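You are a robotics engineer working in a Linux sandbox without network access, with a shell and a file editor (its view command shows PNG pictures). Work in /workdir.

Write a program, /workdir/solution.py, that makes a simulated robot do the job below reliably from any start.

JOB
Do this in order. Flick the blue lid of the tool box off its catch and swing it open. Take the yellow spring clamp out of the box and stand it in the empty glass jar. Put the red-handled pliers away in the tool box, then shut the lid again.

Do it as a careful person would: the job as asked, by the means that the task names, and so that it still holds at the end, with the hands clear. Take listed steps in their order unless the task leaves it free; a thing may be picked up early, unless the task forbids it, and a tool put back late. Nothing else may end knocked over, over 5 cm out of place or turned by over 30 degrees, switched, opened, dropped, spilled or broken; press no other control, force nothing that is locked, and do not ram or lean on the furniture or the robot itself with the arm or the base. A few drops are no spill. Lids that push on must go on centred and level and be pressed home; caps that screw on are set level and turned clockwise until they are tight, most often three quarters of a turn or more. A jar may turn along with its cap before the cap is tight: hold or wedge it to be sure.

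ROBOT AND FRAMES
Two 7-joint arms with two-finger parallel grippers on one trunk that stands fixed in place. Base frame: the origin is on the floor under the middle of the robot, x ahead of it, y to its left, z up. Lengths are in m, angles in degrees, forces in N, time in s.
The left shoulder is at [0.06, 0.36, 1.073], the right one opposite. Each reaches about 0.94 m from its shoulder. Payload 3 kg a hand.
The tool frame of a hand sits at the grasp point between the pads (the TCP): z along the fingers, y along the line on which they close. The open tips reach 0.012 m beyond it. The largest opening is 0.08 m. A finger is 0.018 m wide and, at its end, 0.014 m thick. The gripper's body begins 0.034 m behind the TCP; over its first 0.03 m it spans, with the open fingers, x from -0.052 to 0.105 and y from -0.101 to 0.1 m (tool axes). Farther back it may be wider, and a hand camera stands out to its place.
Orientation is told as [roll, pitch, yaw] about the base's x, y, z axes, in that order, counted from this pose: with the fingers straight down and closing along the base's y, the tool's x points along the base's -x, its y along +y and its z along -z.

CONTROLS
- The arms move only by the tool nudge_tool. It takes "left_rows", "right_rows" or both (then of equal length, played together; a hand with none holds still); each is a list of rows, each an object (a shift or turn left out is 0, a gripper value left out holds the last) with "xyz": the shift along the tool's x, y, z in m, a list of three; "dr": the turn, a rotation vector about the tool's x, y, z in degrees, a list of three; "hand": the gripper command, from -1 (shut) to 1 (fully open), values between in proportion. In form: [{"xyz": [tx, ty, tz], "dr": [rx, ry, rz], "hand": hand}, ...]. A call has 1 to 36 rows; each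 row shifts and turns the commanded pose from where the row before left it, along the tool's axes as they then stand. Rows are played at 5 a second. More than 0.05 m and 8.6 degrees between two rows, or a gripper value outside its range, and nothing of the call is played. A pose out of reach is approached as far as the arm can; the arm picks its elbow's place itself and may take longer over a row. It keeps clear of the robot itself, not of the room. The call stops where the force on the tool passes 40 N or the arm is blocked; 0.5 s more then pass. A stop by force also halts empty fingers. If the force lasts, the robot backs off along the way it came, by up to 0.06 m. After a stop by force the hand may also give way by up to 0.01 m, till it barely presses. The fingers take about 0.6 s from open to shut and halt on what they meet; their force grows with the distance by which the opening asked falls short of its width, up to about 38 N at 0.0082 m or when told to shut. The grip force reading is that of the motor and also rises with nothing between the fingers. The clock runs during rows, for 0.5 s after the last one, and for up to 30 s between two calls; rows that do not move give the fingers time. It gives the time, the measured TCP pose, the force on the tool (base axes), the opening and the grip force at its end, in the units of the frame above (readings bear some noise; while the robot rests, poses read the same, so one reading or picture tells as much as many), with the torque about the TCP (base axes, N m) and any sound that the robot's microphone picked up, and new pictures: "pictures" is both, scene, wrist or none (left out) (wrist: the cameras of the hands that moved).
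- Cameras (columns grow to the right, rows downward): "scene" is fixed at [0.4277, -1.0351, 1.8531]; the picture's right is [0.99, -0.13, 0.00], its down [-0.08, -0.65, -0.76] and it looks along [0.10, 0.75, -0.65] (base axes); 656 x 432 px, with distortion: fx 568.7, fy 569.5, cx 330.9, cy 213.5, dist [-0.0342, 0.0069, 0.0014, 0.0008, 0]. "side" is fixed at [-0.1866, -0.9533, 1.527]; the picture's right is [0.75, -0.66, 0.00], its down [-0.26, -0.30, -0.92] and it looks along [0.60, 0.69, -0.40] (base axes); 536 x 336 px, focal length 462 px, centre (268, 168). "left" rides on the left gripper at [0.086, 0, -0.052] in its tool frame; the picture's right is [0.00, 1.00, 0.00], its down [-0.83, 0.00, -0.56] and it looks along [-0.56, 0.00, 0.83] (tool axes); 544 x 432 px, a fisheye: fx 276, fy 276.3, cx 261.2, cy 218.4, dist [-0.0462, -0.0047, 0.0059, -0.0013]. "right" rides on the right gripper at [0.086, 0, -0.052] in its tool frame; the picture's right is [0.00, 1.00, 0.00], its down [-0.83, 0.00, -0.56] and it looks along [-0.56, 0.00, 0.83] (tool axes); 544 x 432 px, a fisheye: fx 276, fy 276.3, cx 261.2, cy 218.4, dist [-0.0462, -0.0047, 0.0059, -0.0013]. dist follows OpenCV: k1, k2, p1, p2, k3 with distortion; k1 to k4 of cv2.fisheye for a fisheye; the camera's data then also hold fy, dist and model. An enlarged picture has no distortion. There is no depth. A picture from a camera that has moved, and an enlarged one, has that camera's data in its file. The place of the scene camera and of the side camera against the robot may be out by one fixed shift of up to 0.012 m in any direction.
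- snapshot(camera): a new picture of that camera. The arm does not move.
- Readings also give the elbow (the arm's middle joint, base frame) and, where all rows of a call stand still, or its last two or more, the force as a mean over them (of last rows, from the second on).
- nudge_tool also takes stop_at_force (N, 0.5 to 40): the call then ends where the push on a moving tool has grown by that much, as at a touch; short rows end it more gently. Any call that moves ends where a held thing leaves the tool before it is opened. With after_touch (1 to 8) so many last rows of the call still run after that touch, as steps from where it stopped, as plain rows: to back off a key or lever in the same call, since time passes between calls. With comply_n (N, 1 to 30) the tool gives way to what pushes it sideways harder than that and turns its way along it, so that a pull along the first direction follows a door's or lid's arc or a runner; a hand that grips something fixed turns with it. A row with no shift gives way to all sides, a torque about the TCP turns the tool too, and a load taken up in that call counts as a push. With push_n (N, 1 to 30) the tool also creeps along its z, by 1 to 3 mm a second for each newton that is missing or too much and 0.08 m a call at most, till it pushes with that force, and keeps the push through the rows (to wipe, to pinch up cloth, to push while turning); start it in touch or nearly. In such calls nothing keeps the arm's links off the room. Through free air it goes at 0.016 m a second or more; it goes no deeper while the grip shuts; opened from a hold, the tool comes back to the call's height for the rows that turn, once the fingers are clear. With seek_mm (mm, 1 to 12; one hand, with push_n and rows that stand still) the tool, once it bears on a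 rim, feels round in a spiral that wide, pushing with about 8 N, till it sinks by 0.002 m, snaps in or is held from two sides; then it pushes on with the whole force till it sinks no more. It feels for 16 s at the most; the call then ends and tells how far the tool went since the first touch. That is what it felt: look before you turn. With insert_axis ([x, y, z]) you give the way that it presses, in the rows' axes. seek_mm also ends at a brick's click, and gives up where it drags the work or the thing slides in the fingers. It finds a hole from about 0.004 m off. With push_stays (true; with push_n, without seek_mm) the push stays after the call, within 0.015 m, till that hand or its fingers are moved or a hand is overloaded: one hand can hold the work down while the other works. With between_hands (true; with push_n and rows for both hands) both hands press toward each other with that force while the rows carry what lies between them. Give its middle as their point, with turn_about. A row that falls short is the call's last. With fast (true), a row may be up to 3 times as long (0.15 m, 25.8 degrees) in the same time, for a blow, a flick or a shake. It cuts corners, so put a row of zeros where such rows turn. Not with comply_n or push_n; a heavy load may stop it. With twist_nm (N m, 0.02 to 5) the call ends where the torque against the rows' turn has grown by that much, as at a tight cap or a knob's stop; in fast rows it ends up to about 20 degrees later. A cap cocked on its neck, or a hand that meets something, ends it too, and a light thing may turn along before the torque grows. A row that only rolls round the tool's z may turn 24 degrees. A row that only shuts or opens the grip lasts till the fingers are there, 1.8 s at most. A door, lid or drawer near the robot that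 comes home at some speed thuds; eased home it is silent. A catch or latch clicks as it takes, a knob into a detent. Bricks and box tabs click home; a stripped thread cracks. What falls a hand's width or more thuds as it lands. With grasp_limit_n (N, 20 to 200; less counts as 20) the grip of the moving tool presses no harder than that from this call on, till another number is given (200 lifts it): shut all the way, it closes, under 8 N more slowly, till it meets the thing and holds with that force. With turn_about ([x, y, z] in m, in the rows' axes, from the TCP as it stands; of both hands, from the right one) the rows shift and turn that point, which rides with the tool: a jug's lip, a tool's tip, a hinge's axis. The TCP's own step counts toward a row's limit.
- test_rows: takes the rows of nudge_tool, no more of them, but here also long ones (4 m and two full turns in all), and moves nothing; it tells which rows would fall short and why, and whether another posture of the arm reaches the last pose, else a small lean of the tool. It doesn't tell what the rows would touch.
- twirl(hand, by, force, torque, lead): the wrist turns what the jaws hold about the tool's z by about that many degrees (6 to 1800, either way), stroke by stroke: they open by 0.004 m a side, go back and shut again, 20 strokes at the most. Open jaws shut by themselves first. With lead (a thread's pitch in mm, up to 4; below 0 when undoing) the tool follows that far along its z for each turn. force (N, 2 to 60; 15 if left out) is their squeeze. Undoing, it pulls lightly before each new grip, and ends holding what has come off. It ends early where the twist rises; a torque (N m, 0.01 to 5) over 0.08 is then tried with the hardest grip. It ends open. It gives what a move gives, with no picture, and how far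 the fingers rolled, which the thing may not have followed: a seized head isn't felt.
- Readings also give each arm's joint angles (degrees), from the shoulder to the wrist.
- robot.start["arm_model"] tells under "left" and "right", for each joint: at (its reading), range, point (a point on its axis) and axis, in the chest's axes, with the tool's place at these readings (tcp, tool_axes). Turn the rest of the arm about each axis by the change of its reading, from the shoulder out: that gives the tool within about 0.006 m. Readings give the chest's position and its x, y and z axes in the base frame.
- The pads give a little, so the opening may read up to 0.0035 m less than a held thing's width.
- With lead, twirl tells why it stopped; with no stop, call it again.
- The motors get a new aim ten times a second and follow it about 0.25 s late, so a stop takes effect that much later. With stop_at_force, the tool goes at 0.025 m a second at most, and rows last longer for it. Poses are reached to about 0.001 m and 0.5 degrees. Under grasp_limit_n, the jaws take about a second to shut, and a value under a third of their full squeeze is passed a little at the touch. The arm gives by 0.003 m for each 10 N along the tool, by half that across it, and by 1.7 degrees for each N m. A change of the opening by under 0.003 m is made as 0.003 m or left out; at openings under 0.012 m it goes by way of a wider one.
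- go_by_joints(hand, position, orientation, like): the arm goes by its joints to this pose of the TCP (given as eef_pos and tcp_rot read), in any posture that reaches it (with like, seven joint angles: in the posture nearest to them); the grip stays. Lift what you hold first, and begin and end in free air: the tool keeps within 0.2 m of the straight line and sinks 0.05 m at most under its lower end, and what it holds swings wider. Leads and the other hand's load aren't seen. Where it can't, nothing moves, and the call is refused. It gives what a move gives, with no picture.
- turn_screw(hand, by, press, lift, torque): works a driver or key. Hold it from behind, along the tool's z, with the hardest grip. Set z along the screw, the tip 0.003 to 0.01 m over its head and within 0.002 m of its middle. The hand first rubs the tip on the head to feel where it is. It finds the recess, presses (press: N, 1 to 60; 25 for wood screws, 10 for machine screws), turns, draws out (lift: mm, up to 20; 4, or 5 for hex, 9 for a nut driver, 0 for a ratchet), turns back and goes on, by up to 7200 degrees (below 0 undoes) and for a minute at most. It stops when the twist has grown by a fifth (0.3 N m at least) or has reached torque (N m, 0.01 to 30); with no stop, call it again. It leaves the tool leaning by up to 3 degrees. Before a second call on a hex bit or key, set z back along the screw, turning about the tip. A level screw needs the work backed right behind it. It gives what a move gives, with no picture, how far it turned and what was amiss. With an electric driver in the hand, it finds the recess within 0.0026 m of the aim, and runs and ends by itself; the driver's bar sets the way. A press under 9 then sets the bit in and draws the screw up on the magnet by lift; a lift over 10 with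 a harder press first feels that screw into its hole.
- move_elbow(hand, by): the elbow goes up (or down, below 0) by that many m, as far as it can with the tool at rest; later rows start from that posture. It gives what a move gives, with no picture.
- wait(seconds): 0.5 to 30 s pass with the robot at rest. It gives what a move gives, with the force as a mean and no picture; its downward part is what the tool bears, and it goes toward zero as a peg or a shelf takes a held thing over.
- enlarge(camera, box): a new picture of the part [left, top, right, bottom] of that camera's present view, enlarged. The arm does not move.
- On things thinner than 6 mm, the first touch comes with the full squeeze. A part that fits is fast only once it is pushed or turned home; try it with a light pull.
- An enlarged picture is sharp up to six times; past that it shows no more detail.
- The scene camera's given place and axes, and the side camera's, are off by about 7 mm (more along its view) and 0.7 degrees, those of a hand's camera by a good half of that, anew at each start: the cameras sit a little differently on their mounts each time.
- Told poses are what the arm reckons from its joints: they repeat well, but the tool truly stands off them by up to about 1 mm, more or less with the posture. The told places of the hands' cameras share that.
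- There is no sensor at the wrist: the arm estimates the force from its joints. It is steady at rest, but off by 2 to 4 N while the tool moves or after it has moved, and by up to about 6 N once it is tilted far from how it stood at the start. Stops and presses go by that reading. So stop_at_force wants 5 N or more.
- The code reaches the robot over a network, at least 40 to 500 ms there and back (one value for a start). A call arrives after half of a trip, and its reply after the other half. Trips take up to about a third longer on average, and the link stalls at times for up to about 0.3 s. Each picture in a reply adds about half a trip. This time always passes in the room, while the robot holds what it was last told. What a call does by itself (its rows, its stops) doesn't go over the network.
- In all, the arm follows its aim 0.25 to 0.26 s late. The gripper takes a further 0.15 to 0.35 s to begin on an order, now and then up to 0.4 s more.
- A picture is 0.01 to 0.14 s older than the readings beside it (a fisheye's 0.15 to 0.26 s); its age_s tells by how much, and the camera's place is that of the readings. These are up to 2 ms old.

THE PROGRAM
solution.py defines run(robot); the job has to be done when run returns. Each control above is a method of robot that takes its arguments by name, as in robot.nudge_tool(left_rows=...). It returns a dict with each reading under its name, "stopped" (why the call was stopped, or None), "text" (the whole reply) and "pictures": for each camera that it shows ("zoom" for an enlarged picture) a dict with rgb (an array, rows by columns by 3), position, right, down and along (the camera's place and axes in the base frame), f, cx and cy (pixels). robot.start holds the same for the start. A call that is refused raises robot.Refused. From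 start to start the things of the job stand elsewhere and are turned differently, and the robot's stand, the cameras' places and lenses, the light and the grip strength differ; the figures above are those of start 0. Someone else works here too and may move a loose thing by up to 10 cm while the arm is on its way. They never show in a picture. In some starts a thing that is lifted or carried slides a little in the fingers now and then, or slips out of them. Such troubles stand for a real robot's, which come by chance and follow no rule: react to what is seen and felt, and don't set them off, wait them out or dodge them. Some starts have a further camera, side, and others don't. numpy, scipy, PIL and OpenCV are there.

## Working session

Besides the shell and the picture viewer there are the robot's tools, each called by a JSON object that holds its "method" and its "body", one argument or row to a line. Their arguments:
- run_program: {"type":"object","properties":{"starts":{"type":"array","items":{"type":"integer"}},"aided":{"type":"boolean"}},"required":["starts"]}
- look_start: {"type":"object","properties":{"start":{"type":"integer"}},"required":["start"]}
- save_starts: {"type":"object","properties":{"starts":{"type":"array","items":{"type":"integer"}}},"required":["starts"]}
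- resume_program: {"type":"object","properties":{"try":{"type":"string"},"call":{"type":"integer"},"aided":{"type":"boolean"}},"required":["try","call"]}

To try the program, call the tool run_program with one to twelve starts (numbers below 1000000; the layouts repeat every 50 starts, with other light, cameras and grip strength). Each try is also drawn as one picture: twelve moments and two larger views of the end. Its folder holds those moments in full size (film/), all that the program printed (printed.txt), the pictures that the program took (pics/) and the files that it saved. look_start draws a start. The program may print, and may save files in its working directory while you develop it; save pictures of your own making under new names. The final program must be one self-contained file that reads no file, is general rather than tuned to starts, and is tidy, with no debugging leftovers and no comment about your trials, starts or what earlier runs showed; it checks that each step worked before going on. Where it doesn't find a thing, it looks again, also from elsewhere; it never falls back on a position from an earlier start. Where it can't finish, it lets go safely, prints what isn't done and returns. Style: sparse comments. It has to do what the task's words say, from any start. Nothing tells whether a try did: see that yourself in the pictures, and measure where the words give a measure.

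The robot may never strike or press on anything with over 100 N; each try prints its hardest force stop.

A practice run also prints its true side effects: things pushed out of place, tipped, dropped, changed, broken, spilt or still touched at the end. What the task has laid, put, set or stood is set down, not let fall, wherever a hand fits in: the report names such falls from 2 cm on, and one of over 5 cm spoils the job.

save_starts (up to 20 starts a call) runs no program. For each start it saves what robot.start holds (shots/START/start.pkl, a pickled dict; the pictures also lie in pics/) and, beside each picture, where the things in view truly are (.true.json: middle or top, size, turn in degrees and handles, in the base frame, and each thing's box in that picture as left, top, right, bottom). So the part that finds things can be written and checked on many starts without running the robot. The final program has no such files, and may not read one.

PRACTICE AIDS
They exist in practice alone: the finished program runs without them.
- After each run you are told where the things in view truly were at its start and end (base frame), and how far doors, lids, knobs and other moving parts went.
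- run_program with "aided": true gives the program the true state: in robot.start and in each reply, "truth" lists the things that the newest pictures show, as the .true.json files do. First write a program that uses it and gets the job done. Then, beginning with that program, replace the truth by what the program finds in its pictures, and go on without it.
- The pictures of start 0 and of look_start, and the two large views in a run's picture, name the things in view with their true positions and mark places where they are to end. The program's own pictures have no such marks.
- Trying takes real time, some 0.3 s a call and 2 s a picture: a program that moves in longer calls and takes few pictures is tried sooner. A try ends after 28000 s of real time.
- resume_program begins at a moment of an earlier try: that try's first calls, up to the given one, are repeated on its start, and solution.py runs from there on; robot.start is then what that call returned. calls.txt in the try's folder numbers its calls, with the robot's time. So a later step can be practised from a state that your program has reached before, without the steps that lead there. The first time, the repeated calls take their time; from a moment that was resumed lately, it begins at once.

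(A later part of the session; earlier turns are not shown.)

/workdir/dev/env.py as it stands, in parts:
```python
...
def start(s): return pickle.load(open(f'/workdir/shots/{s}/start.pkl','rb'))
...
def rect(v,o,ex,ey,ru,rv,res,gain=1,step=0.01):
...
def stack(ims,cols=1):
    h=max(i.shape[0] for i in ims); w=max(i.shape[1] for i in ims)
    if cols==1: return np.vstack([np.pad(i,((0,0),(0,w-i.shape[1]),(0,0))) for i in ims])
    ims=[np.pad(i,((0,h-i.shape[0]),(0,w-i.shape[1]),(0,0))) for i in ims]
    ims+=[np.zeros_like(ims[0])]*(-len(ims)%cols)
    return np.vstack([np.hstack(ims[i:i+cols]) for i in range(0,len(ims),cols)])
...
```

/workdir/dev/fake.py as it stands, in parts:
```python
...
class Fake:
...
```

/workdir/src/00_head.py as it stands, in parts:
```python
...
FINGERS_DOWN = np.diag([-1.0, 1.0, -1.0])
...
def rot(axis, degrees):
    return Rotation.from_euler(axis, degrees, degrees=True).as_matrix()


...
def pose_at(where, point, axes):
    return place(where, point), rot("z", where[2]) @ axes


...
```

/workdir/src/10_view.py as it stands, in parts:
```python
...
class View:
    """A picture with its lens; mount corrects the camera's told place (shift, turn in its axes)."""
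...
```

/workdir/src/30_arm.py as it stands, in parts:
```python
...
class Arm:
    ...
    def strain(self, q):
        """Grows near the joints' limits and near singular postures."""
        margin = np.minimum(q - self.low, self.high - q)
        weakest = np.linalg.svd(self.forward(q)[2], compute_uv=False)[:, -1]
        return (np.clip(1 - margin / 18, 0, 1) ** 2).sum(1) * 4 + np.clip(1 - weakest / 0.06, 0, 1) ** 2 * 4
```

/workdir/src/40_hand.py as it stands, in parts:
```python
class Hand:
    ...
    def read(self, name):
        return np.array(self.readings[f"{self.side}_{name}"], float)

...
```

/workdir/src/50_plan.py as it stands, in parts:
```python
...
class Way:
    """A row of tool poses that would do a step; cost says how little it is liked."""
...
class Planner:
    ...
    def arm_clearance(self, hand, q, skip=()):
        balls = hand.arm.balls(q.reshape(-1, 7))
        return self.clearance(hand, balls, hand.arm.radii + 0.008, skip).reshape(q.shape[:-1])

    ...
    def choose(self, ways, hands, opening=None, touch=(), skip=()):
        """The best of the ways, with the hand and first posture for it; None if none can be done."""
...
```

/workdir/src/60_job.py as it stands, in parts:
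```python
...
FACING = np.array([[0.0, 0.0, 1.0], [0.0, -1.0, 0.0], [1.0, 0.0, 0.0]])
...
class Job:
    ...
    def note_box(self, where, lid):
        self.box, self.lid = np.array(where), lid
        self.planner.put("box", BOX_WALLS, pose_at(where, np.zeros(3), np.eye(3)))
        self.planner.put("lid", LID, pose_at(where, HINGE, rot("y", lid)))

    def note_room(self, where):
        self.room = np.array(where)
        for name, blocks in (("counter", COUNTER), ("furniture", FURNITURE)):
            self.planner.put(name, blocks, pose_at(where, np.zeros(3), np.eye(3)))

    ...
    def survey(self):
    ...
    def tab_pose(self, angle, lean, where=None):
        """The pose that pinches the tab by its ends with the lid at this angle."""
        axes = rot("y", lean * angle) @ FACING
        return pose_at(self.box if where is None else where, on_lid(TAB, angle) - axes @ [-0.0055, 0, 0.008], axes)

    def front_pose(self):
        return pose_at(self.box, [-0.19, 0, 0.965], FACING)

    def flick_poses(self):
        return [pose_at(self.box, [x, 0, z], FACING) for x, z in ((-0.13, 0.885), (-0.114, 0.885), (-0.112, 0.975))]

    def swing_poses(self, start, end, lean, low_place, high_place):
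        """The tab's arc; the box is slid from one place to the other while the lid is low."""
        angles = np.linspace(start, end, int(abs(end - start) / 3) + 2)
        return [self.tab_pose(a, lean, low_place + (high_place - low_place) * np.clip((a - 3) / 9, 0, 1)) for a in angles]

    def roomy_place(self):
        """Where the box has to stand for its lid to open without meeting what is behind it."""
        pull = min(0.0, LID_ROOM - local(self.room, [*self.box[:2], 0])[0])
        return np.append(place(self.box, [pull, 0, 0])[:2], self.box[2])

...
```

```bash
cd /workdir && export OMP_NUM_THREADS=1 OPENBLAS_NUM_THREADS=1; (python dev/fake.py $(seq 1 2 49) > /tmp/a.txt 2>&1 &  python dev/fake.py $(seq 2 2 49) > /tmp/b.txt 2>&1; wait); cat /tmp/a.txt /tmp/b.txt | cut -c1-200
```

```text
1 ok calls 77 rows 472 surve:0 l open_:0 r r move_:0 l l stow_:0 l shut_:0 13 s
   SHORT move_clamp right [0.746 0.    1.09 ] [26. 58.  7. 26. -6. 96. 29.]
3 FAIL stow_pliers no arm can get there without touching something calls 44 rows 260 surve:0 l open_:0 r r move_:3 l 7 s
5 ok calls 79 rows 482 surve:0 l open_:0 r r move_:0 l l stow_:2 r shut_:0 14 s
7 ok calls 81 rows 472 surve:0 l open_:0 r r move_:0 l l stow_:2 r shut_:3 14 s
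9 ok calls 80 rows 477 surve:0 l open_:0 r r move_:0 l l stow_:3 r shut_:0 14 s
11 ok calls 80 rows 494 surve:0 l open_:0 r r move_:0 l l stow_:3 r shut_:0 14 s
13 ok calls 80 rows 486 surve:0 l open_:0 r r move_:0 l l stow_:3 r shut_:0 14 s
15 ok calls 80 rows 482 surve:0 l open_:0 r r move_:0 l l stow_:3 r shut_:0 14 s
17 ok calls 83 rows 457 surve:0 l open_:0 r r move_:0 l l stow_:3 r shut_:0 13 s
   SHORT move_clamp right [0.746 0.    1.09 ] [25. 58. 11. 26. -9. 96. 29.]
19 ok calls 94 rows 504 surve:0 l open_:0 r r move_:4 l l rake l l stow_:4 r shut_:4 14 s
21 ok calls 80 rows 479 surve:0 l open_:0 r r move_:0 l l stow_:3 r shut_:0 13 s
23 ok calls 80 rows 487 surve:0 l open_:0 r r move_:0 l l stow_:3 r shut_:0 14 s
25 ok calls 84 rows 478 surve:0 l open_:0 r r move_:0 l l stow_:4 r shut_:4 15 s
27 ok calls 82 rows 465 surve:0 l open_:0 r r move_:0 l l stow_:2 r shut_:4 16 s
29 ok calls 81 rows 480 surve:0 l open_:0 r r move_:0 l l stow_:4 r shut_:0 15 s
31 ok calls 81 rows 492 surve:0 l open_:0 r r move_:0 l l stow_:4 r shut_:0 14 s
   SHORT move_clamp right [0.746 0.    1.09 ] [ 24.  59.  12.  25. -11.  97.  30.]
33 FAIL stow_pliers no arm can get there without touching something calls 44 rows 263 surve:0 l open_:0 r r move_:3 l 7 s
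35 ok calls 79 rows 477 surve:0 l open_:0 r r move_:0 l l stow_:2 r shut_:0 14 s
   SHORT move_clamp right [0.746 0.    1.09 ] [25. 58. 11. 25. -9. 97. 29.]
37 ok calls 86 rows 454 surve:0 l open_:0 r r move_:4 l l stow_:3 r shut_:4 14 s
39 ok calls 79 rows 482 surve:0 l open_:0 r r move_:0 l l stow_:2 r shut_:0 15 s
   SHORT move_clamp right [0.746 0.    1.09 ] [25. 58.  9. 25. -7. 96. 29.]
41 ok calls 85 rows 457 surve:0 l open_:0 r r move_:3 l l stow_:3 r shut_:4 15 s
43 FAIL open_lid no arm can get there without touching something calls 0 rows 0 surve:0 1 s
45 FAIL stow_pliers no arm can get there without touching something calls 42 rows 276 surve:0 l open_:0 r r move_:0 l 7 s
47 ok calls 83 rows 457 surve:0 l open_:0 r r move_:0 l l stow_:3 r shut_:0 14 s
49 ok calls 83 rows 429 surve:0 l open_:0 r r move_:0 l l stow_:4 l shut_:0 12 s
2 ok calls 90 rows 523 surve:0 l open_:0 r r move_:0 l l rake l l stow_:4 r shut_:3 14 s
4 ok calls 80 rows 492 surve:0 l open_:0 r r move_:0 l l stow_:3 r shut_:0 13 s
6 ok calls 80 rows 473 surve:0 l open_:0 r r move_:0 l l stow_:3 r shut_:0 15 s
8 ok calls 79 rows 478 surve:0 l open_:0 r r move_:0 l l stow_:2 r shut_:0 15 s
10 ok calls 92 rows 492 surve:0 l open_:0 r r move_:0 l l rake l l stow_:6 r shut_:0 16 s
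12 ok calls 88 rows 527 surve:0 l open_:0 r r move_:0 l l rake l l stow_:4 r shut_:0 15 s
14 ok calls 84 rows 455 surve:0 l open_:0 r r move_:0 l l stow_:4 r shut_:0 14 s
16 ok calls 80 rows 487 surve:0 l open_:0 r r move_:0 l l stow_:3 r shut_:0 14 s
18 FAIL stow_pliers no arm can get there without touching something calls 42 rows 267 surve:0 l open_:0 r r move_:0 l 8 s
20 ok calls 80 rows 483 surve:0 l open_:0 r r move_:0 l l stow_:3 r shut_:0 13 s
22 FAIL move_clamp no arm can get there without touching something calls 30 rows 185 surve:0 l open_:0 l l 6 s
24 ok calls 79 rows 480 surve:0 l open_:0 r r move_:0 l l stow_:2 r shut_:0 14 s
26 ok calls 81 rows 483 surve:0 l open_:0 r r move_:0 l l stow_:4 r shut_:0 14 s
   SHORT move_clamp right [0.746 0.    1.09 ] [25. 58.  9. 26. -7. 96. 29.]
28 FAIL stow_pliers no arm can get there without touching something calls 45 rows 262 surve:0 l open_:0 r r move_:4 l 7 s
30 ok calls 83 rows 461 surve:0 l open_:0 r r move_:0 l l stow_:4 r shut_:3 16 s
32 ok calls 79 rows 483 surve:0 l open_:0 r r move_:0 l l stow_:2 r shut_:0 14 s
34 ok calls 81 rows 479 surve:0 l open_:0 r r move_:0 l l stow_:4 r shut_:0 14 s
36 ok calls 81 rows 467 surve:0 l open_:0 r r move_:0 l l stow_:2 r shut_:3 14 s
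   SHORT move_clamp right [0.746 0.    1.09 ] [25. 58. 11. 25. -9. 96. 29.]
38 ok calls 80 rows 459 surve:0 l open_:0 r r move_:4 l l stow_:0 l shut_:0 13 s
40 FAIL stow_pliers no arm can get there without touching something calls 42 rows 269 surve:0 l open_:0 r r move_:0 l 8 s
42 ok calls 84 rows 463 surve:0 l open_:0 r r move_:0 l l stow_:4 r shut_:0 15 s
44 ok calls 77 rows 467 surve:0 l open_:0 r r move_:0 l l stow_:0 l shut_:0 16 s
46 ok calls 81 rows 474 surve:0 l open_:0 r r move_:0 l l stow_:2 r shut_:3 14 s
48 ok calls 84 rows 459 surve:0 l open_:0 r r move_:0 l l stow_:4 r shut_:0 14 s
```

```bash
cd /workdir && cat > /tmp/t.py <<'E'
import sys; sys.argv=['x']
exec(open('/workdir/dev/fake.py').read())
R=Fake(43,False); R.notes=[]
job=Job(R); job.survey(); job.note_room(R.box); job.note_box(R.box,0)
P=job.planner
print(job.hands[0].arm.low,job.hands[0].arm.high)
def tr(name,poses,**k):
    for h in job.hands:
        o=P.choose([Way(poses)],[h],opening=0,touch=('box',),skip=('lid','other arm')+k.get('skip',()))
        print(name,h.side,None if o is None else (o[2].round(),h.arm.strain(o[2][None]).round(1),P.arm_clearance(h,o[2][None],('other arm','lid')).round(3)))
tr('front',[job.front_pose()])
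tr('flick',job.flick_poses())
for lean in (0.15,0.3,0.45,0.6,0.8):
    tr(f'swing {lean}',job.swing_poses(2.4,104,lean,job.box,job.roomy_place()))
tr('tab',[job.tab_pose(2.4,0.45)])
for p in (10,20,30,45):
  for roll in (0,180):
    tr(f'tab p{p} {roll}',[pose_at(job.box,[-0.115,0,0.965],rot('y',p)@FACING@rot('z',roll))])
for y in (-40,-20,20,40):
    tr(f'flick y{y}',[pose_at(job.box,[-0.115,0,z],rot('z',y)@FACING) for z in (0.885,0.975)])
E
python /tmp/t.py
```

```text
[-164.  -99. -164.    6. -164.  -33. -209.] [164.  99. 164. 174. 164. 179. 119.]
front right (array([-15., -98., 129., 174.,  46.,  35., -98.]), array([7.7]), array([0.015]))
front left (array([  76.,   32.,   -8.,  109., -149.,   53.,  -15.]), array([0.1]), array([0.048]))
flick right (array([ 89.,  26., -49., 161., -92.,  71.,  -0.]), array([0.4]), array([0.031]))
flick left (array([  92.,   55.,  -30.,   90., -143.,   45.,   -1.]), array([0.]), array([0.031]))
swing 0.15 right (array([ -73.,   28.,   98.,  170., -117.,  110.,  -24.]), array([2.5]), array([0.02]))
swing 0.15 left None
swing 0.3 right (array([ -72.,   35.,   96.,  171., -120.,  115.,  -27.]), array([2.6]), array([0.019]))
swing 0.3 left None
swing 0.45 right (array([ -73.,   39.,   95.,  171., -124.,  118.,  -29.]), array([2.8]), array([0.017]))
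swing 0.45 left None
swing 0.6 right (array([ -73.,   40.,   95.,  171., -124.,  118.,  -30.]), array([2.8]), array([0.017]))
swing 0.6 left None
swing 0.8 right (array([ -74.,   43.,   94.,  172., -126.,  120.,  -32.]), array([3.]), array([0.017]))
swing 0.8 left None
tab right (array([  90.,  -11.,  -61.,  169., -108.,   93.,  -19.]), array([2.]), array([0.02]))
tab left (array([  76.,   43.,  -13.,   90., -147.,   42.,  -15.]), array([0.]), array([0.064]))
tab p10 0 right (array([ -89.,   33.,  111.,  171., -116.,  101.,  -32.]), array([2.8]), array([0.022]))
tab p10 0 left (array([  71.,   42.,   -8.,   87., -143.,   31.,  -24.]), array([0.]), array([0.088]))
tab p10 180 right (array([  38.,  -13.,  -12.,  169., -104.,   76., -204.]), array([4.2]), array([0.012]))
tab p10 180 left (array([  87.,   46.,  -29.,   84., -141.,   25., -192.]), array([0.]), array([0.06]))
tab p20 0 right (array([-14., -23.,  35., 169., -97.,  49., -29.]), array([2.]), array([0.009]))
tab p20 0 left (array([  69.,   43.,   -9.,   82., -130.,   18.,  -37.]), array([0.]), array([0.087]))
tab p20 180 right (array([-75., -45., 121., 161.,  96., -32.,   4.]), array([4.1]), array([0.024]))
tab p20 180 left (array([  16.,   67.,   66.,   91., -148.,   48.,  102.]), array([0.1]), array([0.084]))
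tab p30 0 right (array([ -66.,  -66.,   80.,  151., -139.,  -15.,   33.]), array([0.]), array([0.016]))
tab p30 0 left (array([  49.,   43.,   16.,   83., -111.,   20.,  -70.]), array([0.]), array([0.077]))
tab p30 180 right (array([ -66.,  -66.,   80.,  152., -136.,  -16., -151.]), array([0.]), array([0.016]))
tab p30 180 left (array([  12.,   79.,   79.,   90., -140.,   54.,   82.]), array([0.]), array([0.095]))
tab p45 0 right (array([ -71.,  -51.,   75.,  148., -143.,  -21.,   24.]), array([0.4]), array([0.059]))
tab p45 0 left (array([  14.,   80.,   82.,   85., -120.,   60., -113.]), array([0.]), array([0.093]))
tab p45 180 right (array([-68., -31.,  94., 148., 142., -21., -70.]), array([0.5]), array([0.069]))
tab p45 180 left (array([ 66.,  42.,  -6.,  87., -45.,  11.,  59.]), array([0.]), array([0.086]))
flick y-40 right None
flick y-40 left None
flick y-20 right (array([ -7.,  27.,  38., 150., -89., 106.,  -8.]), array([0.]), array([0.021]))
flick y-20 left None
flick y20 right (array([ 106.,   44.,  -63.,  167., -114.,   57.,   23.]), array([1.4]), array([0.021]))
flick y20 left (array([  93.,   61.,  -31.,   80., -107.,   47.,  -26.]), array([0.]), array([0.021]))
flick y40 right None
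flick y40 left None
```

```bash
cd /workdir && cat > /tmp/t.py <<'E'
exec(open('/workdir/dev/env.py').read())
ims=[]
for s in (0,3,5,8,9,14):
    st=start(s); v=View(st['pictures']['scene']); p=np.array(st['right_eef_pos']); R=rot('xyz',st['right_tcp_rot'])@FINGERS_DOWN
    im=rect(v,p,R[:,0],R[:,2],(0.14,-0.07),(-0.16,0.03),0.0004,gain=1.6)
    ims.append(im)
cv2.imwrite('/workdir/pics/m.png',stack(ims,3))
E
python /tmp/t.py
```

```text
(no output)
```

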